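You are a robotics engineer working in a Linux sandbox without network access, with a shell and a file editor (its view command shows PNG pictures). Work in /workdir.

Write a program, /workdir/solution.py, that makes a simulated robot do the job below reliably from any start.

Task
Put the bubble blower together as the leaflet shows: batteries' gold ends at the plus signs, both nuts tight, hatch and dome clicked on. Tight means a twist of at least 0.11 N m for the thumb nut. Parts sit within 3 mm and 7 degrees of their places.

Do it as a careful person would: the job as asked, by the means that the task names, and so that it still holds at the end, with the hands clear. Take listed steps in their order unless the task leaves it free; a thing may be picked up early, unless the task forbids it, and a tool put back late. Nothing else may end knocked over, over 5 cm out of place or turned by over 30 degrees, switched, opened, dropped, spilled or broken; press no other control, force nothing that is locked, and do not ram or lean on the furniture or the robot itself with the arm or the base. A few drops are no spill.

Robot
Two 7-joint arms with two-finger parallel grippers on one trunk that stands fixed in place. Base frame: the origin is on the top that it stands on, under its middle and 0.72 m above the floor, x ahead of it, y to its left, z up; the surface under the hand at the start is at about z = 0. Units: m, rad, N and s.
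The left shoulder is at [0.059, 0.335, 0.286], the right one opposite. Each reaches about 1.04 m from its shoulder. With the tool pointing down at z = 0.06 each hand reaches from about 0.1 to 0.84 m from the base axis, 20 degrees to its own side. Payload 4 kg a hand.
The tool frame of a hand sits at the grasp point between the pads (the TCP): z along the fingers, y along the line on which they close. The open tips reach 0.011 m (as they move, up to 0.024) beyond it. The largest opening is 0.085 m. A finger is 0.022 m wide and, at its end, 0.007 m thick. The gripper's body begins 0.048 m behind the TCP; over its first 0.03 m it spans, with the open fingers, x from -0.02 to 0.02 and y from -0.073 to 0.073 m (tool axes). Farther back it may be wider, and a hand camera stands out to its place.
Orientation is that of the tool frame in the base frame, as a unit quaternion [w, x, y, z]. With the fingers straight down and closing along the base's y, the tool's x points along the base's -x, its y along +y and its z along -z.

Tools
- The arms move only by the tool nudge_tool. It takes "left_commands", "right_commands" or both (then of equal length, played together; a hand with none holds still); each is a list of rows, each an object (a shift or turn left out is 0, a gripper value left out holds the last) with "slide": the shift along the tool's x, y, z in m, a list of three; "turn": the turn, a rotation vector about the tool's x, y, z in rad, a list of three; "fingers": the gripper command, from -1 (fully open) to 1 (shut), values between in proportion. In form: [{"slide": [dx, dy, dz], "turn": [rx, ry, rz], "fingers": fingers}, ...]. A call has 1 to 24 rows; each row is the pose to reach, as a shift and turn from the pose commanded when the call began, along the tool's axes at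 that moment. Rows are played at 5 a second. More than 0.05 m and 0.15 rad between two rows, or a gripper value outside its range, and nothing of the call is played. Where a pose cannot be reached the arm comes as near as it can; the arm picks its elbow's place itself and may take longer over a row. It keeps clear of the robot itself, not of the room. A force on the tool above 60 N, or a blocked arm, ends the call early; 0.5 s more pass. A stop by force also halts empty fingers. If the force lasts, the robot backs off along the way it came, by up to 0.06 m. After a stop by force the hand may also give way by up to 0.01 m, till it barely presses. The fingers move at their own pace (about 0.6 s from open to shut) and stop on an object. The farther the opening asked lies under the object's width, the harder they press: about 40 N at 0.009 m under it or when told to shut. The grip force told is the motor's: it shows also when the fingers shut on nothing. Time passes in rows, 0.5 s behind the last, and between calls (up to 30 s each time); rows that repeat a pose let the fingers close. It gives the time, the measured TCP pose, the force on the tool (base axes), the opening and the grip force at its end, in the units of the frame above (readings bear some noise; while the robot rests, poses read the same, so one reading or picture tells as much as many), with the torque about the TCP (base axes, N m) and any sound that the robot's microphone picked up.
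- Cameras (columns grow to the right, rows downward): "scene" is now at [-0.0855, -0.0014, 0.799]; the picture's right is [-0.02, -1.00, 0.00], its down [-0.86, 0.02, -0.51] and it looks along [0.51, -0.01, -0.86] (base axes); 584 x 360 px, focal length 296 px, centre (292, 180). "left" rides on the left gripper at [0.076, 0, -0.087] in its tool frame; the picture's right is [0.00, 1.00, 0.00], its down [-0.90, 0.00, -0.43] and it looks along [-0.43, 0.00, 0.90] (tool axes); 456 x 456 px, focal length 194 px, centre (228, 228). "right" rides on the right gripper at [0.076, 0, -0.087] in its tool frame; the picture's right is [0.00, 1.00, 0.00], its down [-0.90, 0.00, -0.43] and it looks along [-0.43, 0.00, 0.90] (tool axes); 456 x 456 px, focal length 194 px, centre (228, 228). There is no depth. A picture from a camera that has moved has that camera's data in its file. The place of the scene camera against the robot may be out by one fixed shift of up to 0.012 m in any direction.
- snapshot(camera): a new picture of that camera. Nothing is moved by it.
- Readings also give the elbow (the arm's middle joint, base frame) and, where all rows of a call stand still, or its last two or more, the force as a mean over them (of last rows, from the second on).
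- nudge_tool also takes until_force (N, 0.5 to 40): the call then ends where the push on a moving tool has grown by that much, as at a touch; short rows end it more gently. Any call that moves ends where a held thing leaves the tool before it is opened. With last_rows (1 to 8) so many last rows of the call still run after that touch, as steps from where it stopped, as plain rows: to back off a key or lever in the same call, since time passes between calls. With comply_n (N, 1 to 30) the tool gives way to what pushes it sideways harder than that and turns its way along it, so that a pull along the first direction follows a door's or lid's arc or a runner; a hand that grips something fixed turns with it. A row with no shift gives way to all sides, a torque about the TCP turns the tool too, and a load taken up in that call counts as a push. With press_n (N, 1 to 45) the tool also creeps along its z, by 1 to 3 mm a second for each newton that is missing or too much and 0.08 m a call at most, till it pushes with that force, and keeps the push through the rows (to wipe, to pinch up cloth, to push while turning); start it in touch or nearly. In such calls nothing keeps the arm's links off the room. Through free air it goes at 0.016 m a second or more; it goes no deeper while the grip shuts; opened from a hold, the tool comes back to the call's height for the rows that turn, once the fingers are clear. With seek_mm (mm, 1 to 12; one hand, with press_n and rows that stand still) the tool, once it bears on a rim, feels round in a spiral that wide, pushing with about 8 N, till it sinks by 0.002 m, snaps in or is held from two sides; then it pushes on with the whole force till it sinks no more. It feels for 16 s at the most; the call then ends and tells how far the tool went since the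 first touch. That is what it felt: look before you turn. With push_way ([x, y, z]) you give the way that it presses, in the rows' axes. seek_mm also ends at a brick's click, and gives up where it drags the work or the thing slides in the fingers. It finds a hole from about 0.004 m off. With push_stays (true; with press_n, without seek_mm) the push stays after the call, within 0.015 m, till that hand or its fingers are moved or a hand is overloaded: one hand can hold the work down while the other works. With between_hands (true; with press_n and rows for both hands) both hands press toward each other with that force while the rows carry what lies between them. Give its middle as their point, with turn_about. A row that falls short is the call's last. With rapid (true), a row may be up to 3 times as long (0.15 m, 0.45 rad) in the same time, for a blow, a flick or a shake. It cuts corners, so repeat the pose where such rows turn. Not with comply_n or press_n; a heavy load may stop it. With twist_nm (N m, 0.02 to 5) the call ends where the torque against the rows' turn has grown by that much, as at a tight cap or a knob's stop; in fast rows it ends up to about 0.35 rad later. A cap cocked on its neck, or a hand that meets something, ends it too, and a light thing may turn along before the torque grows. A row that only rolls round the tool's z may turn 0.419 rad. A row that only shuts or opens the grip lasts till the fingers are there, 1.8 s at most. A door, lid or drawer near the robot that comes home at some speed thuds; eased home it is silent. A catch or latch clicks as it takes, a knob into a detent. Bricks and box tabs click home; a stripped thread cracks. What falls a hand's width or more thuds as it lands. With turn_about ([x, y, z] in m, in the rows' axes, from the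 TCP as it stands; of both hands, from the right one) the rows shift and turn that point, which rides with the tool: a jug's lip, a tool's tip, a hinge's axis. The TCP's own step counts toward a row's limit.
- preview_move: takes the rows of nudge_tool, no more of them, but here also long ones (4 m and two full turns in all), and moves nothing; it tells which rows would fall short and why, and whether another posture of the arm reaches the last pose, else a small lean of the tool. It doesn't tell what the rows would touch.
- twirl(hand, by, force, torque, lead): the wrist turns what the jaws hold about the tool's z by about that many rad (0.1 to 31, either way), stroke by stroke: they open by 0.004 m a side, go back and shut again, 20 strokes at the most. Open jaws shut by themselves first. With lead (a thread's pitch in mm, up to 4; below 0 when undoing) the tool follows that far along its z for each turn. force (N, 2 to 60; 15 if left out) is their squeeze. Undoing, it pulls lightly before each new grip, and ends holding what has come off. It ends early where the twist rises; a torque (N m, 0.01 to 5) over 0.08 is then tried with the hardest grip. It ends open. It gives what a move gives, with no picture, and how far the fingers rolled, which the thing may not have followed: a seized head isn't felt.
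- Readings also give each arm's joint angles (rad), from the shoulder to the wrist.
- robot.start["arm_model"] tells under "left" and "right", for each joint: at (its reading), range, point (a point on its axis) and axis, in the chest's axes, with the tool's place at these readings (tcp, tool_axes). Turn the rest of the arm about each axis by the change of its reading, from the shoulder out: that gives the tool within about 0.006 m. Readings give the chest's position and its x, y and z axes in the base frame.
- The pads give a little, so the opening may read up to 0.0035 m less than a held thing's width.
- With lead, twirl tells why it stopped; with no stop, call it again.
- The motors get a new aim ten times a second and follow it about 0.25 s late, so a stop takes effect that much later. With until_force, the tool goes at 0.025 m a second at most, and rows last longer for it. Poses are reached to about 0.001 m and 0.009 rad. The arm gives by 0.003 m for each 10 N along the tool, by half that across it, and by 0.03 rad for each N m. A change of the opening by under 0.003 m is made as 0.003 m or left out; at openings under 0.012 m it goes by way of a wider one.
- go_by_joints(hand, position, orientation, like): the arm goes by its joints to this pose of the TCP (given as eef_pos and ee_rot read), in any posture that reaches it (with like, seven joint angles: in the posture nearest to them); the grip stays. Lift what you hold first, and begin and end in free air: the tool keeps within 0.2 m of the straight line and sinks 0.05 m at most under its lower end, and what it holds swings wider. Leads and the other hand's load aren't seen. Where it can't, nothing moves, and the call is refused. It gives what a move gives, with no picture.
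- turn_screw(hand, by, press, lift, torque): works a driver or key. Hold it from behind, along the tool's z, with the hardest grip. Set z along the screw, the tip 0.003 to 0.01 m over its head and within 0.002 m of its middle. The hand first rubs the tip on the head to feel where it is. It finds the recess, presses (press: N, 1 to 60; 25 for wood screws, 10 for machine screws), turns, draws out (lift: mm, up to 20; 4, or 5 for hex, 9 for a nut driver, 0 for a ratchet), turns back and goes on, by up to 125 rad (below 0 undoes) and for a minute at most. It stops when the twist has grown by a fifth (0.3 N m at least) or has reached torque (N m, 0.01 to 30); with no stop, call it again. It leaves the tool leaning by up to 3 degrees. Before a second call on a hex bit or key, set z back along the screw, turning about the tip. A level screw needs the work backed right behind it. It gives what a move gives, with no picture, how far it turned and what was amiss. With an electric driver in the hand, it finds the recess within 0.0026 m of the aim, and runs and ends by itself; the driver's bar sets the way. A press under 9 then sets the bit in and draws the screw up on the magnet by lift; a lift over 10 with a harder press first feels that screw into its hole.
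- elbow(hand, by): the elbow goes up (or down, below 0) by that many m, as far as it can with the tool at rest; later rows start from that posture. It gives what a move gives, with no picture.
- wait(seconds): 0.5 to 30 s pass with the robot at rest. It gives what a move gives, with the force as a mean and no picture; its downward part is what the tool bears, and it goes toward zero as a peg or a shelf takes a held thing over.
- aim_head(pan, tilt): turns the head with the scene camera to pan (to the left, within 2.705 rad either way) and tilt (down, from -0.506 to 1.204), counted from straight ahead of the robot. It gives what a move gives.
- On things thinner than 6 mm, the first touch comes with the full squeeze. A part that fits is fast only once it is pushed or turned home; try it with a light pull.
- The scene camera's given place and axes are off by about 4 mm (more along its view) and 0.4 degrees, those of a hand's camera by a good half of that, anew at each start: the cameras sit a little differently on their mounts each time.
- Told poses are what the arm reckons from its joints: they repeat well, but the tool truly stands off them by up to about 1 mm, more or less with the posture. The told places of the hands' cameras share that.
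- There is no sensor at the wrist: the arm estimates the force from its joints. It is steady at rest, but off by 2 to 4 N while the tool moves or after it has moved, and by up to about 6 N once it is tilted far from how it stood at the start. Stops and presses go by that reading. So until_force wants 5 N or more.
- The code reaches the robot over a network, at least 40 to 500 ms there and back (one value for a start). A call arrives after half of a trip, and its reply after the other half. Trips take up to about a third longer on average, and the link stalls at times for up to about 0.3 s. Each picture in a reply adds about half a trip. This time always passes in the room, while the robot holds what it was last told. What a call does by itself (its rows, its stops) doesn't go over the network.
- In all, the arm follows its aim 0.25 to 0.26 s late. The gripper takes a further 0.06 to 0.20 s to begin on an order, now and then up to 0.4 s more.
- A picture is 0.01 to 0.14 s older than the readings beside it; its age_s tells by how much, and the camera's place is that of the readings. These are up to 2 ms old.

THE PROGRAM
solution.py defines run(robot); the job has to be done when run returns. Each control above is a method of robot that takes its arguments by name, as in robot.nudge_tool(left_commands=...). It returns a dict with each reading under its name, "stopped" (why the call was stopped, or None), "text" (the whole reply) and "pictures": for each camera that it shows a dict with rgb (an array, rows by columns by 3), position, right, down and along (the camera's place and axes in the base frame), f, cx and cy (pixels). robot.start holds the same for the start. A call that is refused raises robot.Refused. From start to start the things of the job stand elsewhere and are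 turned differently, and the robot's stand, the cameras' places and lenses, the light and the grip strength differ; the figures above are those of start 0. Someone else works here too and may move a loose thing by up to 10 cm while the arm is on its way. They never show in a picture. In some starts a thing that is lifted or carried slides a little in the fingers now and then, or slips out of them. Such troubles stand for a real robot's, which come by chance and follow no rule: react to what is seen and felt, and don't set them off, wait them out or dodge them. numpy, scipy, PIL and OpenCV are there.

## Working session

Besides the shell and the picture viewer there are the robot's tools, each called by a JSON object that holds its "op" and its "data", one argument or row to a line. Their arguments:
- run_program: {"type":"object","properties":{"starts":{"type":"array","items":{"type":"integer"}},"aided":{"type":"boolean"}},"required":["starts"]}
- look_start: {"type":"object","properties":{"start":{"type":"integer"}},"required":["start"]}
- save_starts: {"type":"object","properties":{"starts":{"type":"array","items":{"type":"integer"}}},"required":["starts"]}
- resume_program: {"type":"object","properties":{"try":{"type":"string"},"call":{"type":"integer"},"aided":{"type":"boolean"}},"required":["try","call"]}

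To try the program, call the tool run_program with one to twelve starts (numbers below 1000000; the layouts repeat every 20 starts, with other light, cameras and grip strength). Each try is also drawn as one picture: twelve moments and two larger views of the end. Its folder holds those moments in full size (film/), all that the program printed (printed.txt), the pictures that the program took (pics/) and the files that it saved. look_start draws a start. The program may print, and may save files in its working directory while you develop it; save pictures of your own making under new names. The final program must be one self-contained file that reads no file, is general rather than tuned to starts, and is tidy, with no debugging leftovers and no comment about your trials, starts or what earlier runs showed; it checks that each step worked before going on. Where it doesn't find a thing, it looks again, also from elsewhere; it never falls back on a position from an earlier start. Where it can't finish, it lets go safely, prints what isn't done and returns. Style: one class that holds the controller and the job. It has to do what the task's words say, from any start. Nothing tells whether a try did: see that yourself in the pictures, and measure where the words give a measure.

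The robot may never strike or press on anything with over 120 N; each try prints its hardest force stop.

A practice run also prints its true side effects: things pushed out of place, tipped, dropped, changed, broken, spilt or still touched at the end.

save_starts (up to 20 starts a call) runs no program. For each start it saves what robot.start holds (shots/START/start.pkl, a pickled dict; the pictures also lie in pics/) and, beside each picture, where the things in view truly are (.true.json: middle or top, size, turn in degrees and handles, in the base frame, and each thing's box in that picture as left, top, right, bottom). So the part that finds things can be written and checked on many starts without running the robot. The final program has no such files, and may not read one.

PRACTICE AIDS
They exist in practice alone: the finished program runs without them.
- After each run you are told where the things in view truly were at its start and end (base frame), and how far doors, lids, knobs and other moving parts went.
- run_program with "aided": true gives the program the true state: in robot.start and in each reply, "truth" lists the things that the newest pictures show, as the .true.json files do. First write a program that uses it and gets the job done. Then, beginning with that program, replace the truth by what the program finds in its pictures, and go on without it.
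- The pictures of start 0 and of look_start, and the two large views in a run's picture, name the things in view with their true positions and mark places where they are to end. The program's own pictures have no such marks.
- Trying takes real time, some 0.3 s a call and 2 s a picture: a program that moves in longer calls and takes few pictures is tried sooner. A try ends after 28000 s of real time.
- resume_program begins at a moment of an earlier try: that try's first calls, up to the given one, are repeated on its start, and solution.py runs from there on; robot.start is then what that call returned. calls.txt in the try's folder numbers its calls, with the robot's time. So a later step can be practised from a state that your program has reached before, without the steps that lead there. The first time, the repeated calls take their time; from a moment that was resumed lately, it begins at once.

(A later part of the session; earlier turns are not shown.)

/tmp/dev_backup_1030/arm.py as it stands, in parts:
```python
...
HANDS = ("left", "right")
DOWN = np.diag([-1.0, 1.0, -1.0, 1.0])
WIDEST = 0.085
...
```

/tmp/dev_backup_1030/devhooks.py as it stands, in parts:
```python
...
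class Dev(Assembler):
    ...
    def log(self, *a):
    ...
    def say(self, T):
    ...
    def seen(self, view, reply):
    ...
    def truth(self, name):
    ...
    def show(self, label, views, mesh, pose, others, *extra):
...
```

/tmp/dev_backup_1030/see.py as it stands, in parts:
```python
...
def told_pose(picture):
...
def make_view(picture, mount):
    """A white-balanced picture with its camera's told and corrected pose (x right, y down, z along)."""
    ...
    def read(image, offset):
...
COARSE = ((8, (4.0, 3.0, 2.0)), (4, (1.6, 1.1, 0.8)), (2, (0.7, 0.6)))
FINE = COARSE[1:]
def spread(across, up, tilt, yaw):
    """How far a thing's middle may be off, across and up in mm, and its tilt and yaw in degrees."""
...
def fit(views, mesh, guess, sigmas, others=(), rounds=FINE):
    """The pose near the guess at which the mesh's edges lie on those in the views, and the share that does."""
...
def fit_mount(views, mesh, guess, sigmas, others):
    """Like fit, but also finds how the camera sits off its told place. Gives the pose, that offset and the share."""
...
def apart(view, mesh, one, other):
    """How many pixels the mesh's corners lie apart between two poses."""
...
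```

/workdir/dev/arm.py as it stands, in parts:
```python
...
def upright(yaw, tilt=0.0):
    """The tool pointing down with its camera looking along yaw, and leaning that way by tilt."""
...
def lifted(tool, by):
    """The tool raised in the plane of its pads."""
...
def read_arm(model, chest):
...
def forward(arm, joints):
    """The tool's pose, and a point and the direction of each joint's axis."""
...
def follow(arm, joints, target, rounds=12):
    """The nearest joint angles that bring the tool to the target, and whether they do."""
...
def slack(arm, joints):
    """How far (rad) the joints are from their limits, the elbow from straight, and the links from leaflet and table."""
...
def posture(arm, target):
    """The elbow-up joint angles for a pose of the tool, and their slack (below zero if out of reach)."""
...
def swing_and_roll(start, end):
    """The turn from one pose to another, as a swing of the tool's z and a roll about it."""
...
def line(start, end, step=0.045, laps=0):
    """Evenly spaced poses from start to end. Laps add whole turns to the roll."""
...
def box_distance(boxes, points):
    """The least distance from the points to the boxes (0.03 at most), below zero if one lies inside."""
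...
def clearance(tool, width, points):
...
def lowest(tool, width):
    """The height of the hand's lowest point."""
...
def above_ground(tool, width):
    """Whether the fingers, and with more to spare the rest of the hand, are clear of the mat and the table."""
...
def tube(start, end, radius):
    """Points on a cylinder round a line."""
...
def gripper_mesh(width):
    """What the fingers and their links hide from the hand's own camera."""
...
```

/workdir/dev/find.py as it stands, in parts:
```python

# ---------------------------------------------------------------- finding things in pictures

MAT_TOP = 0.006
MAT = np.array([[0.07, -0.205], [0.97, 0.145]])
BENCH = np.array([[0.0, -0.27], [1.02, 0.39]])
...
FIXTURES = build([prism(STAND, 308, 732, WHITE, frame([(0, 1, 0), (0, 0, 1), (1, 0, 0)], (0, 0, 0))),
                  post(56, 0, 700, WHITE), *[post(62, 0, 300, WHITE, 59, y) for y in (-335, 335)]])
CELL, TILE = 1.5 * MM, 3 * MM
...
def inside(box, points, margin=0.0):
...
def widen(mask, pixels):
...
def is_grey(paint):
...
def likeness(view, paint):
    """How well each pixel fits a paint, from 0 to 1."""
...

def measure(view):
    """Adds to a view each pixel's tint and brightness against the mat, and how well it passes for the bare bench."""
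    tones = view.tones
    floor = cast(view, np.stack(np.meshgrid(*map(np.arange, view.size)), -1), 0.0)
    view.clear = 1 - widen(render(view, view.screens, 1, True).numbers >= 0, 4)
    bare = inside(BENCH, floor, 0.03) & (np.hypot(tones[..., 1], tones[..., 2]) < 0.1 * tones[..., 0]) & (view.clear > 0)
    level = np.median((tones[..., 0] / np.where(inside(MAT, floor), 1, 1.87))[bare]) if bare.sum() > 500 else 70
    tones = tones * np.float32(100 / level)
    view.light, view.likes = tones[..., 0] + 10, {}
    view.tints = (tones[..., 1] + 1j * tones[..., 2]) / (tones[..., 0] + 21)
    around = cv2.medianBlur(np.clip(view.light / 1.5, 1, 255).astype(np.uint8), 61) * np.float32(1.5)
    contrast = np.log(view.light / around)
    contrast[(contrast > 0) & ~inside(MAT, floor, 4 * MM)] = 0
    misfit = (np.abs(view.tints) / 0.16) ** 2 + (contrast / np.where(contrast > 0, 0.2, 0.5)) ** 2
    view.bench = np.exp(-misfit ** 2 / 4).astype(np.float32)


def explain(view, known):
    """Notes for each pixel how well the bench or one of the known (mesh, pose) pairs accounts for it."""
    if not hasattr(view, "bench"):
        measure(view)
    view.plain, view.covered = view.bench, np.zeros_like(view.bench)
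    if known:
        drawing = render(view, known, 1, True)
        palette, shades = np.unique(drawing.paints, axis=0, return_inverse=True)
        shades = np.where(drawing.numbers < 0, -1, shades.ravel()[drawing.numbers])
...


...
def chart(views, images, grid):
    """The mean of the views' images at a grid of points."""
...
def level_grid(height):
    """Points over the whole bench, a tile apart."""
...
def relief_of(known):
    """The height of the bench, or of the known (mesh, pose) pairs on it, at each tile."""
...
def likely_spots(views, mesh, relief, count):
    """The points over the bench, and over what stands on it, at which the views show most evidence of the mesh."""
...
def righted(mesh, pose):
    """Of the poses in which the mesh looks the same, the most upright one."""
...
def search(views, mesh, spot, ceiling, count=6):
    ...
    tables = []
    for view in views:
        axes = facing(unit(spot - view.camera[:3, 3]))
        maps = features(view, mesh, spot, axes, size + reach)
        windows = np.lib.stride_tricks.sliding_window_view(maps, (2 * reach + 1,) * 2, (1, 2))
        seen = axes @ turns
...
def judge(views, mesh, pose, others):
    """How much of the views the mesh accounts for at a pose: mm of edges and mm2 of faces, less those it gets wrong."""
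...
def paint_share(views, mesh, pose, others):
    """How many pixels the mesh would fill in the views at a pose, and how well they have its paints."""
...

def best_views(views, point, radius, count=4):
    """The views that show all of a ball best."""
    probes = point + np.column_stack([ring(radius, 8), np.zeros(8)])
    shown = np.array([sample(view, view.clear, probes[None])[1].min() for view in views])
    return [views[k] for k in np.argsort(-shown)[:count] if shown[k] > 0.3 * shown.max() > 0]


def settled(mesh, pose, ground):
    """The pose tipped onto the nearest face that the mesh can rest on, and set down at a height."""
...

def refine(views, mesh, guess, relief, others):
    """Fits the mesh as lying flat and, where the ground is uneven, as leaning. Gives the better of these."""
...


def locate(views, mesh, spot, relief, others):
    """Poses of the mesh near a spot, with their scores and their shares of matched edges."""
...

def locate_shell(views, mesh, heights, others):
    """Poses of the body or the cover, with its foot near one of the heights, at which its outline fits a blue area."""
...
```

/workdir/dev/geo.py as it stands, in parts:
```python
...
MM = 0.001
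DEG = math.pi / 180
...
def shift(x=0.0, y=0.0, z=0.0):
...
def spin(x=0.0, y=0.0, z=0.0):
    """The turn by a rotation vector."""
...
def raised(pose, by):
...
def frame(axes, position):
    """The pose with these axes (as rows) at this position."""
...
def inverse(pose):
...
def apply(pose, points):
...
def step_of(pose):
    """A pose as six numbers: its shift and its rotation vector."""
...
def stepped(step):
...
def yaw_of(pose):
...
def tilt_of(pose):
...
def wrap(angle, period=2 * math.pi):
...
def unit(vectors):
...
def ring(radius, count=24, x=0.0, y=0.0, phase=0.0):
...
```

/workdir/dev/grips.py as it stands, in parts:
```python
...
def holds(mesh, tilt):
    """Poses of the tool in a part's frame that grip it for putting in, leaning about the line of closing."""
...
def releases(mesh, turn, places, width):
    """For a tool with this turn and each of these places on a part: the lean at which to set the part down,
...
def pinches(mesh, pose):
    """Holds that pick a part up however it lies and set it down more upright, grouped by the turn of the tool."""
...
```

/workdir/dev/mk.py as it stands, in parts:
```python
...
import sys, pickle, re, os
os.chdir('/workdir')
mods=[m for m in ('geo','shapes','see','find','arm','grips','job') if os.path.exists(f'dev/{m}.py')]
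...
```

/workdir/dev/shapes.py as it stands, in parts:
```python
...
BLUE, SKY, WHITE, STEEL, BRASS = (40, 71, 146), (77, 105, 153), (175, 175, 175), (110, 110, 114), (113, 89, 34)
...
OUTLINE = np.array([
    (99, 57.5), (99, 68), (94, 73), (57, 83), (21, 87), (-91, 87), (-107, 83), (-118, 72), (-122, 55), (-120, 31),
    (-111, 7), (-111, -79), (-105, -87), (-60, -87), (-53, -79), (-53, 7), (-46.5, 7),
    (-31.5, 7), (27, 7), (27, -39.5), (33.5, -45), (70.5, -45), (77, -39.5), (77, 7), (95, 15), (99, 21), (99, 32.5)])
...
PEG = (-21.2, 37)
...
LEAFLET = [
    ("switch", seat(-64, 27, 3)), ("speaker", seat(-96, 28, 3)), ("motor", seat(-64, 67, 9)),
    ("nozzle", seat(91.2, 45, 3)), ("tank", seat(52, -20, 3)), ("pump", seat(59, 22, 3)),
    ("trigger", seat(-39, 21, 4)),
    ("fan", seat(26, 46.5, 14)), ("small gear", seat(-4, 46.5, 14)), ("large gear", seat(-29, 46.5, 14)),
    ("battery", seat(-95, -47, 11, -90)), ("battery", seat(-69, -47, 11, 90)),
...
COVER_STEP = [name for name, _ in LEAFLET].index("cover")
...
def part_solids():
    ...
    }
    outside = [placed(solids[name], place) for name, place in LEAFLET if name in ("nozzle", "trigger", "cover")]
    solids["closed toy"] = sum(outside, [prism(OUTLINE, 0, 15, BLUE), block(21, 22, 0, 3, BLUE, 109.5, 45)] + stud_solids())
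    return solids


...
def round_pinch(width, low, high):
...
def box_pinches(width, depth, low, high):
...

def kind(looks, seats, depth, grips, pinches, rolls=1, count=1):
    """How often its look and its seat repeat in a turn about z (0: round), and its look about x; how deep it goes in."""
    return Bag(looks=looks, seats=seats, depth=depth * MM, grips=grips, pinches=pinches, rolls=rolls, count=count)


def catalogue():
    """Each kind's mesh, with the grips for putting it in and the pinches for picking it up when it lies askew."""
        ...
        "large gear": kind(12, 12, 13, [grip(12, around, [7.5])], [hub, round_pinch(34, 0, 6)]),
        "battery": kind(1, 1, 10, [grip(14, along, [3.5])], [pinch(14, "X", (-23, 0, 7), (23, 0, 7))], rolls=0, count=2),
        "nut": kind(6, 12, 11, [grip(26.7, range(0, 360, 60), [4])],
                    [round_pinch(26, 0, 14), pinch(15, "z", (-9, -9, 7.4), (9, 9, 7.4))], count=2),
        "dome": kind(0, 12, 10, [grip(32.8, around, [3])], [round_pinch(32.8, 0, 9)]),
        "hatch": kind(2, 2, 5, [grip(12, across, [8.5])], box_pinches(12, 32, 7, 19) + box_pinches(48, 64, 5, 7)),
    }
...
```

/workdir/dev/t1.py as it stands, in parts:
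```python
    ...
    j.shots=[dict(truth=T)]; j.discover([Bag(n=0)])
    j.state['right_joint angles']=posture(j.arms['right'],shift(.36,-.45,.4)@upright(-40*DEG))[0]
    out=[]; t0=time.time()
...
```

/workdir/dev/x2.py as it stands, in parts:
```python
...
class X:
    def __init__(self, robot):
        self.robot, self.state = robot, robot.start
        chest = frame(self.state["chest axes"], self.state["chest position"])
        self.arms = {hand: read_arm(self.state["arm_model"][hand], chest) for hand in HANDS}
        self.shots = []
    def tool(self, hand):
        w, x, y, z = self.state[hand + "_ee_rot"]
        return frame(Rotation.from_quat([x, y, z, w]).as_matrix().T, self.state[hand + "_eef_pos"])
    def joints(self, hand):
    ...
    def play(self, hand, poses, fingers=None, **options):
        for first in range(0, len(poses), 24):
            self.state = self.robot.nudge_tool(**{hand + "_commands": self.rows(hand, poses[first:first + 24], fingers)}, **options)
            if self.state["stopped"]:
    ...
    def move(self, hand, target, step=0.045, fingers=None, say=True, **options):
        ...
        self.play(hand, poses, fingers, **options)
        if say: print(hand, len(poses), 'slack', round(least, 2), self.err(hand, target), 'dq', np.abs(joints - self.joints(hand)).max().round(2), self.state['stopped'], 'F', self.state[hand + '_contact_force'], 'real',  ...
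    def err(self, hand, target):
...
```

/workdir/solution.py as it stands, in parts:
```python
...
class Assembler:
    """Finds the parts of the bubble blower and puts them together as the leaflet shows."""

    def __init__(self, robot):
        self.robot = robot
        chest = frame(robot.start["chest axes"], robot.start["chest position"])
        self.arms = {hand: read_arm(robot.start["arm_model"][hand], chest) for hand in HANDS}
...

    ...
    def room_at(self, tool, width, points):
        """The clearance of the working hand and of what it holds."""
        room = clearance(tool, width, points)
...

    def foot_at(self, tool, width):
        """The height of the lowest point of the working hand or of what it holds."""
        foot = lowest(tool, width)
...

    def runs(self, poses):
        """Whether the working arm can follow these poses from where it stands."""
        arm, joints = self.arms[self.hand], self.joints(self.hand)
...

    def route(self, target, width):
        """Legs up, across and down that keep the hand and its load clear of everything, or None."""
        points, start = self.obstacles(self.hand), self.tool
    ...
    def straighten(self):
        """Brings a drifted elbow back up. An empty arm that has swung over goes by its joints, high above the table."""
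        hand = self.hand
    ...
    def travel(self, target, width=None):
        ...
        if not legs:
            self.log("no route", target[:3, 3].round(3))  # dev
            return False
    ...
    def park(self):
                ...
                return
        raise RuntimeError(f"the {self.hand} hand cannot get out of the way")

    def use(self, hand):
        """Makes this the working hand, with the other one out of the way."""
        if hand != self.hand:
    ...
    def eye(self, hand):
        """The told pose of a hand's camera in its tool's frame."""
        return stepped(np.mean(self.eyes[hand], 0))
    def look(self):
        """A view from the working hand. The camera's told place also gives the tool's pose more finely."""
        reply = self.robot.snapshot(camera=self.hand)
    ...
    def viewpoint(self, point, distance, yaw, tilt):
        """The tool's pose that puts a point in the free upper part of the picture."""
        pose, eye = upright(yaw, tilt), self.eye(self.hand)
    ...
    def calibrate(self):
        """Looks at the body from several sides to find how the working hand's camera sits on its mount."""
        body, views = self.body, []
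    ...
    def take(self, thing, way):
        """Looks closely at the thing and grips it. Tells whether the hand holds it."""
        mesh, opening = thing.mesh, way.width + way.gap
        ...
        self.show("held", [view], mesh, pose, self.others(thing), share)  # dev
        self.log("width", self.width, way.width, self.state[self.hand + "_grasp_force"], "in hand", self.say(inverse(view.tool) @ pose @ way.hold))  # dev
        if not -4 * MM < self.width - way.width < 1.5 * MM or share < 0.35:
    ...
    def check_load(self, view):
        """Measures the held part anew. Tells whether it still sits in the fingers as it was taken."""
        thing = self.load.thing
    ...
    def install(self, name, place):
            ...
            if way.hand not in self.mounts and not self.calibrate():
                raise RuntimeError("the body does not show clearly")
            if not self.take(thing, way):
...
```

```bash
cd /workdir && cat > dev/job.py <<'E'


# ---------------------------------------------------------------- the job

SWEEP = [(0.52, -0.07, 0), (0.68, -0.07, 15), (0.84, -0.05, 32), (0.84, 0.12, 38), (0.67, 0.13, 22), (0.52, 0.15, 8),
         (0.36, 0.15, 0), (0.19, 0.15, -15), (0.19, -0.07, -22), (0.36, -0.07, -10)]
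TURNS = np.array([0, 30, -30, 60, -60, 90, -90, 135, -135, 180]) * DEG
THREAD_PITCH = 0.8
SNUG, TIGHT, JUST_TIGHT = 0.08, 0.15, 0.125
MOST_TRIES = 24


def middle_of(thing):
    return apply(thing.pose, thing.mesh.middle)


def overlap(one, other):
    """Whether two things claim the same room."""
    depths = [box_distance(a.mesh.box[None], apply(inverse(a.pose), [middle_of(b)])) for a, b in ((one, other), (other, one))]
    return min(depths) < 2 * MM


class Assembler:
    """Finds the parts of the bubble blower and puts them together as the leaflet shows.

    A thing has a mesh, a pose and the leaflet's step that it fulfils (None while it is loose). The body's step
    is the last one that is sealed inside it.
    """

    def __init__(self, robot):
        self.robot = robot
        chest = frame(robot.start["chest axes"], robot.start["chest position"])
        self.arms = {hand: read_arm(robot.start["arm_model"][hand], chest) for hand in HANDS}
        self.shapes = catalogue()
        self.body = Bag(mesh=self.shapes["body"], pose=np.eye(4), step=-1)
        self.things, self.leads, self.shunned = [], [], []
        self.hand, self.load, self.heard = None, None, ""
        self.tools, self.mounts, self.eyes = {}, {}, {hand: [] for hand in HANDS}
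        self.note(robot.start)
        for hand in HANDS:
            self.eyes[hand].append(step_of(inverse(self.tools[hand]) @ told_pose(robot.start["pictures"][hand])))

    # ------------------------------------------------------------ moving

    def note(self, reply):
        """Takes in a reply's readings, and notices a load that has slipped out."""
        self.state = reply
        self.heard += str(reply.get("heard") or "")
        for hand in HANDS:
            w, x, y, z = reply[hand + "_ee_rot"]
            self.tools[hand] = frame(Rotation.from_quat([x, y, z, w]).as_matrix().T, reply[hand + "_eef_pos"])
        self.carry()
        if self.load and (self.width < self.load.width - 4 * MM or "left the tool" in str(reply["stopped"])):
            self.log("SLIP", self.load.thing.mesh.name, self.say(self.load.thing.pose))  # dev
            self.lose(self.load.thing)
            self.load = None

    def carry(self):
        if self.load:
            self.load.thing.pose = self.tool @ self.load.pose

    @property
    def tool(self):
        return self.tools[self.hand]

    @property
    def width(self):
        return self.state[self.hand + "_width"]

    def joints(self, hand):
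        return np.array(self.state[hand + "_joint angles"])

    def play(self, poses, width=None, **options):
        """Plays poses of the working hand as rows. Tells whether all of them ran and the load, if any, is still held."""
        load = self.load
        fingers = {} if width is None else {"fingers": float(np.clip(1 - 2 * width / WIDEST, -1, 1))}
        for batch in np.array_split(poses, math.ceil(len(poses) / 24)):
            steps = [step_of(inverse(self.tool) @ pose).tolist() for pose in batch]
            rows = [{"slide": step[:3], "turn": step[3:], **fingers} for step in steps]
            self.note(self.robot.nudge_tool(**{self.hand + "_commands": rows}, **options))
            if self.state["stopped"] or self.load is not load:
                self.log("stopped", self.state["stopped"])  # dev
                return False
        return True

    def glide(self, target, step=0.02, **options):
        return self.play(line(self.tool, target, step), **options)

    def set_fingers(self, width):
        self.play([self.tool], width)

    def obstacles(self, hand, without=None):
        """Points on the things, the mat's rim and the leaflet, and on widened hulls of the trunk and the other arm."""
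        skipped = (without, self.load and self.load.thing)
        clouds = [apply(thing.pose, thing.mesh.cloud) for thing in self.things
                  if not any(thing is other for other in skipped)]
        clouds += [tube(np.zeros(3), np.array([0, 0, 0.08]), 0.06), tube(np.zeros(3), np.array([0, 0, 0.8]), 0.045)]
        for name, arm in self.arms.items():
            tool, points, _ = forward(arm, self.joints(name))
            chain = [points[0] * [1, 1, 0], points[1]]
            if name != hand:
                chain += [points[3], points[5], tool[:3, 3]] if name != self.hand else [points[1] + [0, 0, 0.4]]
            clouds += [tube(a, b, 0.07) for a, b in zip(chain, chain[1:])]
        return np.vstack(clouds + [RIM_POINTS, LEAFLET_POINTS])

    def room_at(self, tool, width, points):
        """The clearance of the working hand and of what it holds."""
        room = min(clearance(tool, width, points), self.foot_at(tool, width) - 2 * MAT_TOP)
        if self.load:
            local = apply(inverse(tool @ self.load.pose), points)
            room = min(room, box_distance(self.load.thing.mesh.box[None], local))
        return room

    def foot_at(self, tool, width):
        """The height of the lowest point of the working hand or of what it holds."""
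        foot = lowest(tool, width)
        return min(foot, apply(tool @ self.load.pose, self.load.thing.mesh.corners)[:, 2].min()) if self.load else foot

    def runs(self, poses):
        """Whether the working arm can follow these poses from where it stands."""
        arm, joints = self.arms[self.hand], self.joints(self.hand)
        needed = min(0.03, slack(arm, joints) - 0.02)
        for pose in poses:
            joints, reached = follow(arm, joints, pose)
            if not reached or slack(arm, joints) < needed:
                return False
        return True

    def route(self, target, width):
        """Legs up, across and down that keep the hand and its load clear of everything, or None."""
        points, start = self.obstacles(self.hand), self.tool
        widths = {round(self.width, 3), round(width, 3)}
        step = 0.03 if self.load else 0.048
        long_way = -1 if swing_and_roll(start, target)[1] > 0 else 1
        centre = np.array([0.4, 0.4 * self.arms[self.hand].points[0, 1]])
        for detour, level in itertools.product((False, True), (0.044, 0.052, 0.062, 0.075, 0.1, 0.15)):
            first, last = [raised(pose, max(0, level - self.foot_at(pose, width))) for pose in (start, target)]
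            ends = [first.copy(), last.copy()]
            for pose in ends if detour else []:
                pose[:3, 3] = *centre, max(first[2, 3], last[2, 3])
            for laps in (0, long_way):
                across = line(*ends, step, laps)
                if detour:
                    across = line(first, ends[0], step) + across + line(ends[1], last, step)
                probes = [pose for a, b in zip([first] + across, across) for pose in line(a, b, 0.016)]
                legs = [line(start, first, 0.02) if first[2, 3] > start[2, 3] + 2 * MM else [], across,
                        line(last, target, 0.02) if last[2, 3] > target[2, 3] + 2 * MM else []]
                if self.runs(sum(legs, [])) and all(self.room_at(pose, opening, points) > 7 * MM
                                                    for pose in probes for opening in widths):
                    return legs
        return None

    def straighten(self):
        """Brings a drifted elbow back up. An empty arm that has swung over goes by its joints, high above the table."""
        hand = self.hand
        self.note(self.robot.elbow(hand=hand, by=0.3))
        if abs(self.joints(hand)[2]) > 1.4 and not self.load and self.glide(raised(self.tool, 0.36 - self.tool[2, 3]), 0.045):
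            self.log("untwist", self.joints(hand).round(2))  # dev
            self.note(self.robot.go_by_joints(hand=hand, position=self.state[hand + "_eef_pos"],
                                              orientation=self.state[hand + "_ee_rot"],
                                              like=posture(self.arms[hand], self.tool)[0].tolist()))

    def travel(self, targets, width=None):
        """Takes the working hand to the first of these poses that has a route, setting its fingers on the way.
        Tells whether it got there."""
        load, joints = self.load, self.joints(self.hand)
        targets = list(itertools.islice(targets, 3))
        drifted = abs(joints[2]) > 0.6 and abs(joints[1]) > 0.2
        for afresh, target in itertools.product((True,) if drifted else (False, True), targets):
            if afresh and target is targets[0]:
                self.log("elbow", joints.round(2), drifted)  # dev
                self.straighten()
            legs = self.load is load and self.route(target, self.width if width is None else width)
            if legs:
                break
        else:
            self.log("no route", [self.say(target) for target in targets])  # dev
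            return False
        up, across, down = legs
        if up and not self.play(up):
            return False
        if self.load and len(across) > 2:
            across = line(self.tool, across[0], 0.016) + across[1:-1] + line(across[-2], across[-1], 0.016)
        if self.play(across + (across[-1:] + down if down else []), width):
            miss = step_of(inverse(self.tool) @ target)
            self.log("MISS", miss.round(3), self.joints(self.hand)) if np.linalg.norm(miss[:3]) > 5 * MM or np.linalg.norm(miss[3:]) > 2 * DEG else None  # dev
            return np.linalg.norm(miss[:3]) < 5 * MM and np.linalg.norm(miss[3:]) < 2 * DEG
        return False

    def park(self):
        side = np.sign(self.arms[self.hand].points[0, 1])
        spots = [shift(0.48, 0.55 * side, 0.36) @ upright(side * yaw * DEG) for yaw in (40, 80, 120)]
        if not any(self.travel(spots[k:], WIDEST) for k in range(3)):
            raise RuntimeError(f"the {self.hand} hand cannot get out of the way")

    def use(self, hand):
        """Makes this the working hand, with the other one out of the way."""
        if hand != self.hand:
            self.hand = HANDS[1 - HANDS.index(hand)]
            self.park()
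            self.hand = hand

    # ------------------------------------------------------------ looking

    def eye(self, hand):
        """The told pose of a hand's camera in its tool's frame."""
        return stepped(np.mean(self.eyes[hand], 0))

    def look(self):
        """A view from the working hand. The camera's told place also gives the tool's pose more finely."""
        reply = self.robot.snapshot(camera=self.hand)
        view = make_view(reply["pictures"][self.hand], self.mounts.get(self.hand, np.eye(4)))
        if self.hand not in self.mounts:
            self.eyes[self.hand].append(step_of(inverse(self.tool) @ view.told))
        view.tool = self.tools[self.hand] = view.told @ inverse(self.eye(self.hand))
        view.screens = [(gripper_mesh(self.width), view.tool), (FIXTURES, np.eye(4))]
        self.carry()
        self.seen(view, reply)  # dev
        return view

    def look_from(self, targets):
        """A list with the view from the first of these poses that the hand gets to; empty if there is none."""
        return [self.look()] if self.travel(targets, None if self.load else WIDEST) else []

    def viewpoint(self, point, distance, yaw, tilt):
        """The tool's pose that puts a point in the free upper part of the picture."""
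        pose, eye = upright(yaw, tilt), self.eye(self.hand)
        return shift(*(point - apply(pose @ eye, distance * unit(np.array([0, -0.35, 1]))))) @ pose

    def aims(self, place, point):
        """Poses of the tool that put its camera at a place, with a point in the free part of the picture."""
        eye, points = self.eye(self.hand), self.obstacles(self.hand)
        for turn, tilt in sorted(itertools.product(TURNS, np.array([0, 15, -15, 30, 45]) * DEG),
                                 key=lambda option: abs(option[0]) + 3 * abs(option[1])):
            pose = upright(yaw_of(self.tool @ DOWN) + turn, tilt)
            pose = shift(*(place - apply(pose, eye[:3, 3]))) @ pose
            right, down, along = apply(inverse(pose @ eye), point)
            if abs(right) < 0.75 * along and -0.85 * along < down < 0 and self.strain(self.hand, pose, WIDEST, points, 0.01):
                yield pose

    def circle(self, point, count=4, height=0.165):
        """Views of a point from several sides, the first from well round from where the camera is."""
        views, camera = [], apply(self.tool, self.eye(self.hand)[:3, 3])
        for x, y in ring(0.08, 4, phase=math.atan2(*(camera - point)[1::-1]) + 135 * DEG):
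            if len(views) < count:
                views += self.look_from(self.aims(point + [x, y, height], point))
        return views

    def tours(self):
        """Sets of views in which to search: the whole bench from above, then each part of it from all sides."""
        yield sum((self.look_from([self.viewpoint(np.array([x, y, 0.0]), 0.27, 0, tilt * DEG)]) for x, y, tilt in SWEEP), [])
        if self.things:
            yield self.circle(middle_of(self.body))
        for x, y in itertools.product((0.2, 0.42, 0.64, 0.84), (-0.08, 0.2)):
            yield self.circle(np.array([x, y, 0.02]), height=0.2)

    def around(self, point, radius, without=None):
        """The things near a ball, which may hide what is in it or stand behind that."""
        return [(thing.mesh, thing.pose) for thing in self.things if thing is not without
                and np.linalg.norm((middle_of(thing) - point)[:2]) < radius + thing.mesh.radius + 0.03]

    def others(self, thing):
        return self.around(middle_of(thing), thing.mesh.radius, thing)

    # ------------------------------------------------------------ keeping track of the body

    def place_body(self, pose):
        moved, self.body.pose = pose @ inverse(self.body.pose), pose
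        for thing in self.things:
            if thing.step is not None and thing is not self.body:
                thing.pose = moved @ thing.pose

    def refit_body(self, views, sigmas=spread(3, 1, 0.2, 1.5), rounds=COARSE):
        pose, share = fit(views, self.body.mesh, self.body.pose, sigmas, self.others(self.body), rounds)
        self.show("body", views, self.body.mesh, pose, self.others(self.body), share, self.say(inverse(self.body.pose) @ pose))  # dev
        if share > 0.55:
            self.place_body(pose)
        return share > 0.55

    def find_body(self, tours):
        """Finds the body in the first set of views that shows it, and gives that set."""
        for views in tours:
            for view in views:
                explain(view, [(thing.mesh, thing.pose) for thing in self.things if thing.step is None])
            find = max(locate_shell(views, self.body.mesh, [MAT_TOP]), key=lambda find: find.share, default=None)
            self.log("find body", find and (self.say(find.pose), round(find.share, 2)))  # dev
            if find and find.share > 0.5:
                self.place_body(rested(find.mesh, find.pose))
                return views
        raise RuntimeError("the body is nowhere to be seen")

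    def refind_body(self, views):
        self.find_body(itertools.chain([views], map(self.circle, [middle_of(self.body)]), self.tours()))

    def calibrate(self):
        """Looks at the body from several sides to find how the working hand's camera sits on its mount."""
        body, arm = self.body, self.arms[self.hand]
        for _ in range(3):
            views, point = [], middle_of(body)
            outward = math.atan2(*(point - arm.points[0])[1::-1])
            for turn, tilt in ((35, 20), (110, 0), (200, -12)):
                target = self.viewpoint(point, 0.2, outward + np.sign(arm.points[0, 1]) * turn * DEG, tilt * DEG)
                target = shift(*(0.05 * target[:3, 0] * [-1, -1, 0])) @ target
                for _ in range(6):
                    if posture(arm, target)[1] < 0.1:
                        target = shift(*(0.025 * unit((arm.points[0] - point) * [1, 1, 0]))) @ target
                views += self.look_from([target])
            views += self.circle(point, 3 - len(views))
            pose, mount, share = fit_mount(views, body.mesh, raised(body.pose, MAT_TOP - body.pose[2, 3]),
                                           spread(4, 0.3, 0.1, 2), self.others(body))
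            self.log("mount", self.hand, len(views), self.say(mount), round(share, 2))  # dev
            self.show("cal", views, body.mesh, pose, self.others(body))  # dev
            if len(views) > 1 and share > 0.55:
                self.mounts[self.hand] = mount
                return self.place_body(pose)
            self.refind_body(views)
        raise RuntimeError("the body does not show clearly")

    # ------------------------------------------------------------ keeping track of the parts

    def steps_left(self):
        done = [thing.step for thing in self.things]
        return [step for step in range(self.body.step + 1, len(LEAFLET)) if step not in done]

    def loose(self, name):
        """The loose things of a kind, the one nearest to the body first."""
        return sorted((thing for thing in self.things if thing.mesh.name == name and thing.step is None),
                      key=lambda thing: np.linalg.norm(middle_of(thing) - middle_of(self.body)))

    def missing(self):
        """The kinds of which more are needed than are known."""
        names = [LEAFLET[step][0] for step in self.steps_left()]
        return [name for name in self.shapes if names.count(name) > len(self.loose(name))]

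    def lose(self, thing):
        """Forgets a thing, but for a lead to where it was."""
        self.things = [other for other in self.things if other is not thing]
        self.leads.append(np.r_[middle_of(thing)[:2], 0.012 + 0.3 * thing.mesh.radius])

    def sits(self, thing, step, slop=2.6 * MM):
        """Whether a thing is in the place of one of the leaflet's steps."""
        (name, place), mesh = LEAFLET[step], thing.mesh
        offset = righted(mesh, inverse(self.body.pose @ place) @ thing.pose)
        twist = wrap(yaw_of(offset), 2 * math.pi / mesh.seats) if mesh.seats < 3 else 0
        return (name == mesh.name and np.linalg.norm(apply(offset, mesh.middle) - mesh.middle) < slop
                and max(tilt_of(offset), abs(twist)) < 5.5 * DEG)

    def file(self, thing, pose):
        """Notes a thing's measured pose, and the step that it fulfils by lying there."""
        thing.pose = pose
        thing.step = next((step for step in range(COVER_STEP + 1) if self.sits(thing, step)), None)
        if thing.step is None:
            thing.pose = rested(thing.mesh, pose)

    def confirm(self, thing, views):
        """Measures a thing anew if the views show its place well. Loses it if it is not there."""
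        mesh, others = thing.mesh, self.others(thing)
        views = best_views(views, middle_of(thing), min(mesh.radius, 0.04), 3, 0.6)
        if len(views) > 1 and paint_share(views, mesh, thing.pose, others)[0] > 400:
            pose, share = fit(views, mesh, thing.pose, spread(1.5, 1.5, 2, 5), others, COARSE if thing.step is None else FINE)
            self.show("confirm", views, mesh, pose, others, share, paint_share(views, mesh, pose, others)[1], self.say(inverse(thing.pose) @ pose))  # dev
            if share > 0.48 and paint_share(views, mesh, pose, others)[1] > 0.25:
                self.file(thing, pose)
            else:
                self.log("NOT CONFIRMED", mesh.name)  # dev
                self.lose(thing)

    def discover(self, views, names):
        """Looks in the views for things of these kinds, lying in any way."""
        known = [] if names == ["cover"] else [(thing.mesh, thing.pose) for thing in self.things]
        relief, finds = relief_of(known), []
        for view in views:
            explain(view, known)
        for mesh in map(self.shapes.get, names):
            if mesh.name == "cover":
                finds += locate_shell(views, mesh, (MAT_TOP, 0.02, 0.04))
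            else:
                for spot in likely_spots(views, mesh, relief, 5):
                    finds += locate(views, mesh, spot, relief, self.around(spot, mesh.radius))
        for find in sorted(finds, key=lambda find: -find.score):
            taken = any(overlap(find, thing) for thing in self.things if max(thing.mesh.radius, find.mesh.radius) < 0.1)
            if find.share > 0.52 and find.score > 25 and find.mesh.name in self.missing() and not taken:
                self.file(find, find.pose)
                self.things.append(find)
                self.found(find, finds, views)  # dev

    def take_stock(self, views):
        """Checks the known things against the views, and looks in them for those that are missing."""
        if not views:
            return
        if "cover" in self.missing():
            self.discover(views, ["cover"])
        body = self.body
        near = best_views(views, middle_of(body), 0.04, 3, 0.6)
        if paint_share(near, body.mesh, body.pose, self.others(body))[0] > 12000 and not self.refit_body(near):
            self.refind_body(views)
        for thing in self.things:
            if thing is not body and (thing.step is None or thing.step < COVER_STEP):
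                self.confirm(thing, views)
        for grey in (False, True):
            names = [name for name in self.missing() if name != "cover" and is_grey(self.shapes[name].paints[0]) == grey]
            if names:
                self.discover(views, names)
        if not self.missing():
            self.leads = []

    def seek(self):
        """Looks for the missing things where they were last known, and then everywhere."""
        leads, self.leads = self.leads, []
        self.glide(raised(self.tool, max(0, 0.07 - lowest(self.tool, self.width))))
        for views in itertools.chain(map(self.circle, leads), self.tours()):
            self.take_stock(views)
            if not self.missing():
                return
        name = LEAFLET[self.steps_left()[0]][0]
        if not self.loose(name):
            raise RuntimeError(f"the {name} is nowhere to be seen")

    # ------------------------------------------------------------ choosing grips

    def reach(self, hand, tool):
        """How awkward a pose of the hand is for the arm, and its last joint's angle. None if it is out of reach."""
        joints, free = posture(self.arms[hand], tool)
        if free > 0.08 and posture(self.arms[hand], raised(tool, 0.07))[1] > 0.04:
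            return Bag(cost=0.12 / free + 2.0 * (hand != self.hand), roll=joints[6])
        return None

    def strain(self, hand, tool, width, points, needed):
        """Like reach, but nearness to the points counts too. None if there is less room than needed."""
        room = clearance(tool, width, points)
        reach = room >= needed and self.reach(hand, tool)
        return Bag(cost=reach.cost + 4 / (1 + room / MM), roll=reach.roll) if reach else None

    def pick(self, way, mesh, pose, hand, points, reach):
        """A way of holding a thing, with the opening and the cost for a hand to take it so. None if there is no room."""
        tool = pose @ way.hold
        failed = any(np.abs(tool - other).max() < 0.1 and np.abs(tool - other)[:3, 3].max() < 4 * MM for other in self.shunned)
        if failed or not above_ground(tool, way.width) or clearance(way.hold, way.width + 2 * MM, mesh.cloud) < 0:
            return None
        for gap, needed, extra in ((14 * MM, 1.5 * MM, 0), (7 * MM, 1.5 * MM, 1.5), (4 * MM, 0.2 * MM, 5)):
            room = min(clearance(lifted(tool, by), way.width + gap, points) for by in (0, 0.012))
            if room >= needed and all(clearance(inverse(pose) @ lifted(tool, by), way.width + gap, mesh.cloud) > 0.5 * MM
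                                      for by in (0.005, 0.012, 0.02)):
                cost = way.cost + reach.cost + extra + 4 / (1 + room / MM) + 0.2 * abs(reach.roll - self.joints(hand)[6])
                return Bag(**{**vars(way), "hand": hand, "gap": gap, "roll": reach.roll, "cost": cost, "goal": None})
        return None

    def direct(self, thing, pose, place, hand, tilt):
        """The cheapest way for a hand to take the thing from a pose straight into its place, or None."""
        best, mesh, points, ends = None, thing.mesh, self.obstacles(hand, thing), {}
        ways = [(way, self.reach(hand, pose @ way.hold)) for way in holds(mesh, tilt)]
        picks = [self.pick(way, mesh, pose, hand, points, reach) for way, reach in ways if reach]
        for pick in sorted(filter(None, picks), key=lambda pick: pick.cost):
            for turn in range(mesh.seats):
                if best and pick.cost + 0.3 > best.cost:
                    return best
                goal = place @ spin(z=2 * math.pi * turn / mesh.seats)
                tool = raised(self.body.pose @ goal @ pick.hold, mesh.path[-1, 2])
                key = (tool[:3] / [0.01, 0.01, 0.01, MM]).round().astype(int).tobytes(), pick.width
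                if key not in ends:
                    ends[key] = self.strain(hand, tool, pick.width + 4 * MM, points, 0.4 * MM)
                if ends[key]:
                    outward = tool[:3, 0] @ unit(tool[:3, 3] - middle_of(self.body))
                    cost = pick.cost + ends[key].cost + 0.3 * abs(ends[key].roll - pick.roll) + 0.3 * (1 + outward)
                    if not best or cost < best.cost:
                        best = Bag(**{**vars(pick), "cost": cost, "goal": goal})
        return best

    def indirect(self, thing, pose):
        """The cheapest way to pick the thing up from a pose in order to set it down better, or None."""
        best, points = None, {hand: self.obstacles(hand, thing) for hand in HANDS}
        for group, hand in itertools.product(pinches(thing.mesh, pose), HANDS):
            if best and group[0].cost + 1 > best.cost:
                break
            reach = self.reach(hand, pose @ group[0].hold)
            picks = (self.pick(way, thing.mesh, pose, hand, points[hand], reach) for way in (group if reach else []))
            for pick in itertools.islice(filter(None, picks), 4):
                best = pick if not best or pick.cost < best.cost else best
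        return best

    def plan(self, thing, place):
        """A way to take the thing: straight to its place if there is one, else to set it down better. Or None."""
        tilts = (0, 12, -12, 24, -24, 36, -36) if thing.mesh.name in ("battery", "cover") else (0,)
        for tilt in tilts if tilt_of(thing.pose) < 4 * DEG else ():
            ways = [self.direct(thing, thing.pose, place, hand, tilt * DEG) for hand in HANDS]
            if any(ways):
                return min(filter(None, ways), key=lambda way: way.cost)
        return self.indirect(thing, thing.pose)

    def free_spots(self, opening):
        """Poses of the tool that set the held thing down clear of everything, each with the pose in which it stays."""
        thing, hold, points = self.load.thing, inverse(self.load.pose), self.obstacles(self.hand)
        mesh, here, body = thing.mesh, middle_of(thing)[:2], middle_of(self.body)[:2]
        (lean,), (left,), _ = releases(mesh, hold[:3, :3], hold[None, :3, 3], self.width)
        taken = cKDTree(points[points[:, 2] < 0.07, :2])
        margin = 0.012 if mesh.name == "cover" else 0.045 if left > 0.1 else 0.03
        spots = np.array(list(itertools.product(np.arange(0.22, 0.73, 0.025), np.arange(-0.15, 0.31, 0.025))))
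        costs = np.linalg.norm(spots - here, axis=1) + 0.6 * np.linalg.norm(spots - body, axis=1) + 0.15 * ~inside(MAT, spots)
        spots = spots[np.argsort(costs)]
        for spot, turn in itertools.product(spots[taken.query(spots)[0] > margin + 0.4 * mesh.radius], TURNS):
            tool, ground = upright(yaw_of(self.tool @ DOWN) + turn, lean), MAT_TOP * inside(MAT, spot)
            pose = tool @ self.load.pose
            foot = min(lowest(tool, self.width) - 2 * MM, apply(pose, mesh.corners)[:, 2].min())
            tool = shift(*(spot - apply(pose, mesh.middle)[:2]), ground - foot) @ tool
            pose = righted(mesh, settled(mesh, tool @ self.load.pose, ground))
            flat = apply(pose, mesh.corners)[:, :2]
            if (inside(BENCH, flat, 0.015).all() and taken.query(apply(pose, mesh.cloud)[:, :2])[0].min() > margin
                    and above_ground(tool, self.width) and self.strain(self.hand, tool, opening, points, 5 * MM)):
                yield tool, pose

    def helps(self, thing, pose, place):
        """Whether the thing could go into its place from a pose, or at least be turned more upright."""
        if tilt_of(pose) < 4 * DEG:
            return any(self.direct(thing, pose, place, hand, 0) for hand in HANDS)
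        way = self.indirect(thing, pose)
        return way is not None and way.askew < tilt_of(pose) - 10 * DEG

    # ------------------------------------------------------------ taking and putting down

    def take(self, thing, way):
        """Looks closely at the thing and grips it. Tells whether the hand holds it."""
        mesh, opening, others = thing.mesh, way.width + way.gap, self.others(thing)
        doubt = 1 if way.goal is not None else 3
        grasp = thing.pose @ way.hold
        ahead = np.cross(grasp[:3, 1], [0, 0, 1])
        targets = [shift(*(far * ahead + [0, 0, 0.05])) @ grasp for far in (0.06, 0.03, 0.0)]
        if not self.travel([target for target in targets if posture(self.arms[self.hand], target)[1] > 0.05], opening):
            self.shunned.append(grasp)
            return False
        views = [self.look()]
        pose, share = fit(views, mesh, thing.pose, spread(3, 1, 0.7 * doubt, 5), others, COARSE)
        self.show("look", views, mesh, pose, others, share)  # dev
        if share < 0.48:
            return False
        grasp = pose @ way.hold
        above = lifted(grasp, apply(pose, mesh.corners)[:, 2].max() + 8 * MM - lowest(grasp, opening))
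        if self.glide(above, 0.03) and self.glide(grasp, 0.005, until_force=12):
            views.append(self.look())
            pose, share = fit(views, mesh, pose, spread(1, 0.7, 0.5 * doubt, 2), others)
            self.show("near", views, mesh, pose, others, share)  # dev
            self.set_fingers(0.0)
            view = self.look()
            held = inverse(view.tool) @ pose
            guess = view.tool @ shift(y=-apply(held, way.centre)[1]) @ held
            pose, share = fit([view], mesh, guess, doubt * spread(0.8, 0.1, 0.3, 2), others)
            self.show("held", [view], mesh, pose, others, share)  # dev
            self.log("width", self.width, way.width, self.state[self.hand + "_grasp_force"], "in hand", self.say(inverse(view.tool) @ pose @ way.hold))  # dev
            if abs(self.width - way.width) < 1.5 * MM * doubt and share > 0.45 - 0.05 * doubt:
                thing.pose = pose
                self.load = Bag(thing=thing, pose=inverse(view.tool) @ pose, width=self.width, opening=way.width + 4 * MM)
                return True
            self.set_fingers(opening)
        self.shunned.append(grasp)
        self.glide(above)
        return False

    def check_load(self, view):
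        """Measures the held part anew. Tells whether it still sits in the fingers as it was taken."""
        thing = self.load.thing
        pose, share = fit([view], thing.mesh, thing.pose, spread(0.8, 0.1, 0.5, 2), self.others(thing))
        moved = apart(view, thing.mesh, pose, thing.pose)
        self.show("load", [view], thing.mesh, pose, self.others(thing), share, round(moved, 2))  # dev
        if share < 0.4 or moved > 1.2 or abs(self.width - self.load.width) > 2 * MM:
            self.log("LOAD SHIFTED")  # dev
            return False
        self.load.pose = inverse(view.tool) @ pose
        self.carry()
        return True

    def let_go(self, opening):
        self.load = None
        self.set_fingers(opening)
        self.glide(raised(self.tool, 0.045), 0.012)

    def put_down(self, place):
        """Sets the held part on a free spot, if possible one from which it can be taken further."""
        thing, opening = self.load.thing, min(WIDEST, self.width + 0.018)
        spots = list(itertools.islice(self.free_spots(opening), 20))
        helpful = (spot for spot in spots if self.helps(thing, spot[1], place))
        for tool, _ in itertools.islice(itertools.chain(helpful, spots), 5):
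            self.log("spot", self.say(tool), "->", self.say(_))  # dev
            if self.travel([raised(tool, 0.014)]):
                self.glide(raised(tool, -0.5 * MM), 0.002, until_force=6)
                if self.load:
                    self.let_go(opening)
                    self.lose(thing)
            if not self.load:
                return
        raise RuntimeError(f"there is no way to put the {thing.mesh.name} down")

    # ------------------------------------------------------------ putting in

    def overlook(self, goal):
        """Poses from which the body shows beside the held part."""
        tool = raised(self.body.pose @ goal, max(0.056 - goal[2, 3], 0.024)) @ inverse(self.load.pose)
        ahead = -unit(tool[:3, 0] * [1, 1, 0])
        aside = np.cross(ahead, [0, 0, 1])
        options = [0.03 * ahead, 0 * ahead] if self.load.thing.mesh.name != "cover" else [
            far * ahead + side * aside + [0, 0, 0.03] for far in (0.14, 0.1, 0) for side in (0, 0.12, -0.12)]
        return [shift(*option) @ tool for option in options if posture(self.arms[self.hand], shift(*option) @ tool)[1] > 0.05]

    def approach(self, goal):
        """Brings the held part near its place and measures both. Gives the view from there, or None."""
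        for _ in range(2):
            if not self.load or not self.travel(self.overlook(goal)):
                break
            view = self.look()
            if not self.check_load(view):
                break
            if self.refit_body([view]):
                return view
            self.refind_body([view])
        return None

    def insert(self, goal):
        """Lowers the held part into its place. Tells whether it got as far as it goes without being fastened."""
        def tool_at(point, offset=(0, 0)):
            return self.body.pose @ shift(*offset) @ goal @ shift(*point) @ inverse(self.load.pose)

        mesh, views = self.load.thing.mesh, [self.approach(goal)]
        if not views[0]:
            return False
        hover = mesh.path[0] + [0, 0, 2.5 * MM]
        over = raised(tool_at(hover), self.tool[2, 3] - tool_at(hover)[2, 3])
        if not self.play(line(self.tool, over, 0.03) + [over] + line(over, tool_at(hover), 0.012)):
            return False
        for offset in np.array([(0, 0), (0, 0), (0.6, 0), (-0.6, 0), (0, 0.6), (0, -0.6)]) * MM:
            views.append(self.look())
            if not self.check_load(views[-1]):
                break
            self.refit_body(views, spread(1, 0.5, 0.15, 0.5), FINE)
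            poses = [tool_at(point, offset) for point in mesh.path]
            self.heard = ""
            self.play(poses[:1] * 2 + sum((line(a, b, 0.005) for a, b in zip(poses, poses[1:])), []), until_force=7)
            self.log("insert", offset, "tool", ((inverse(poses[-1]) @ self.tool)[:3, 3] * 1000).round(2), self.state[self.hand + "_contact_force"])  # dev
            if self.load and self.tool[2, 3] - poses[-1][2, 3] < mesh.proud + 2.5 * MM:
                return True
            if not self.load or not self.glide(tool_at(hover), 0.005):
                break
            views = []
        return False

    def twirl(self, by, torque):
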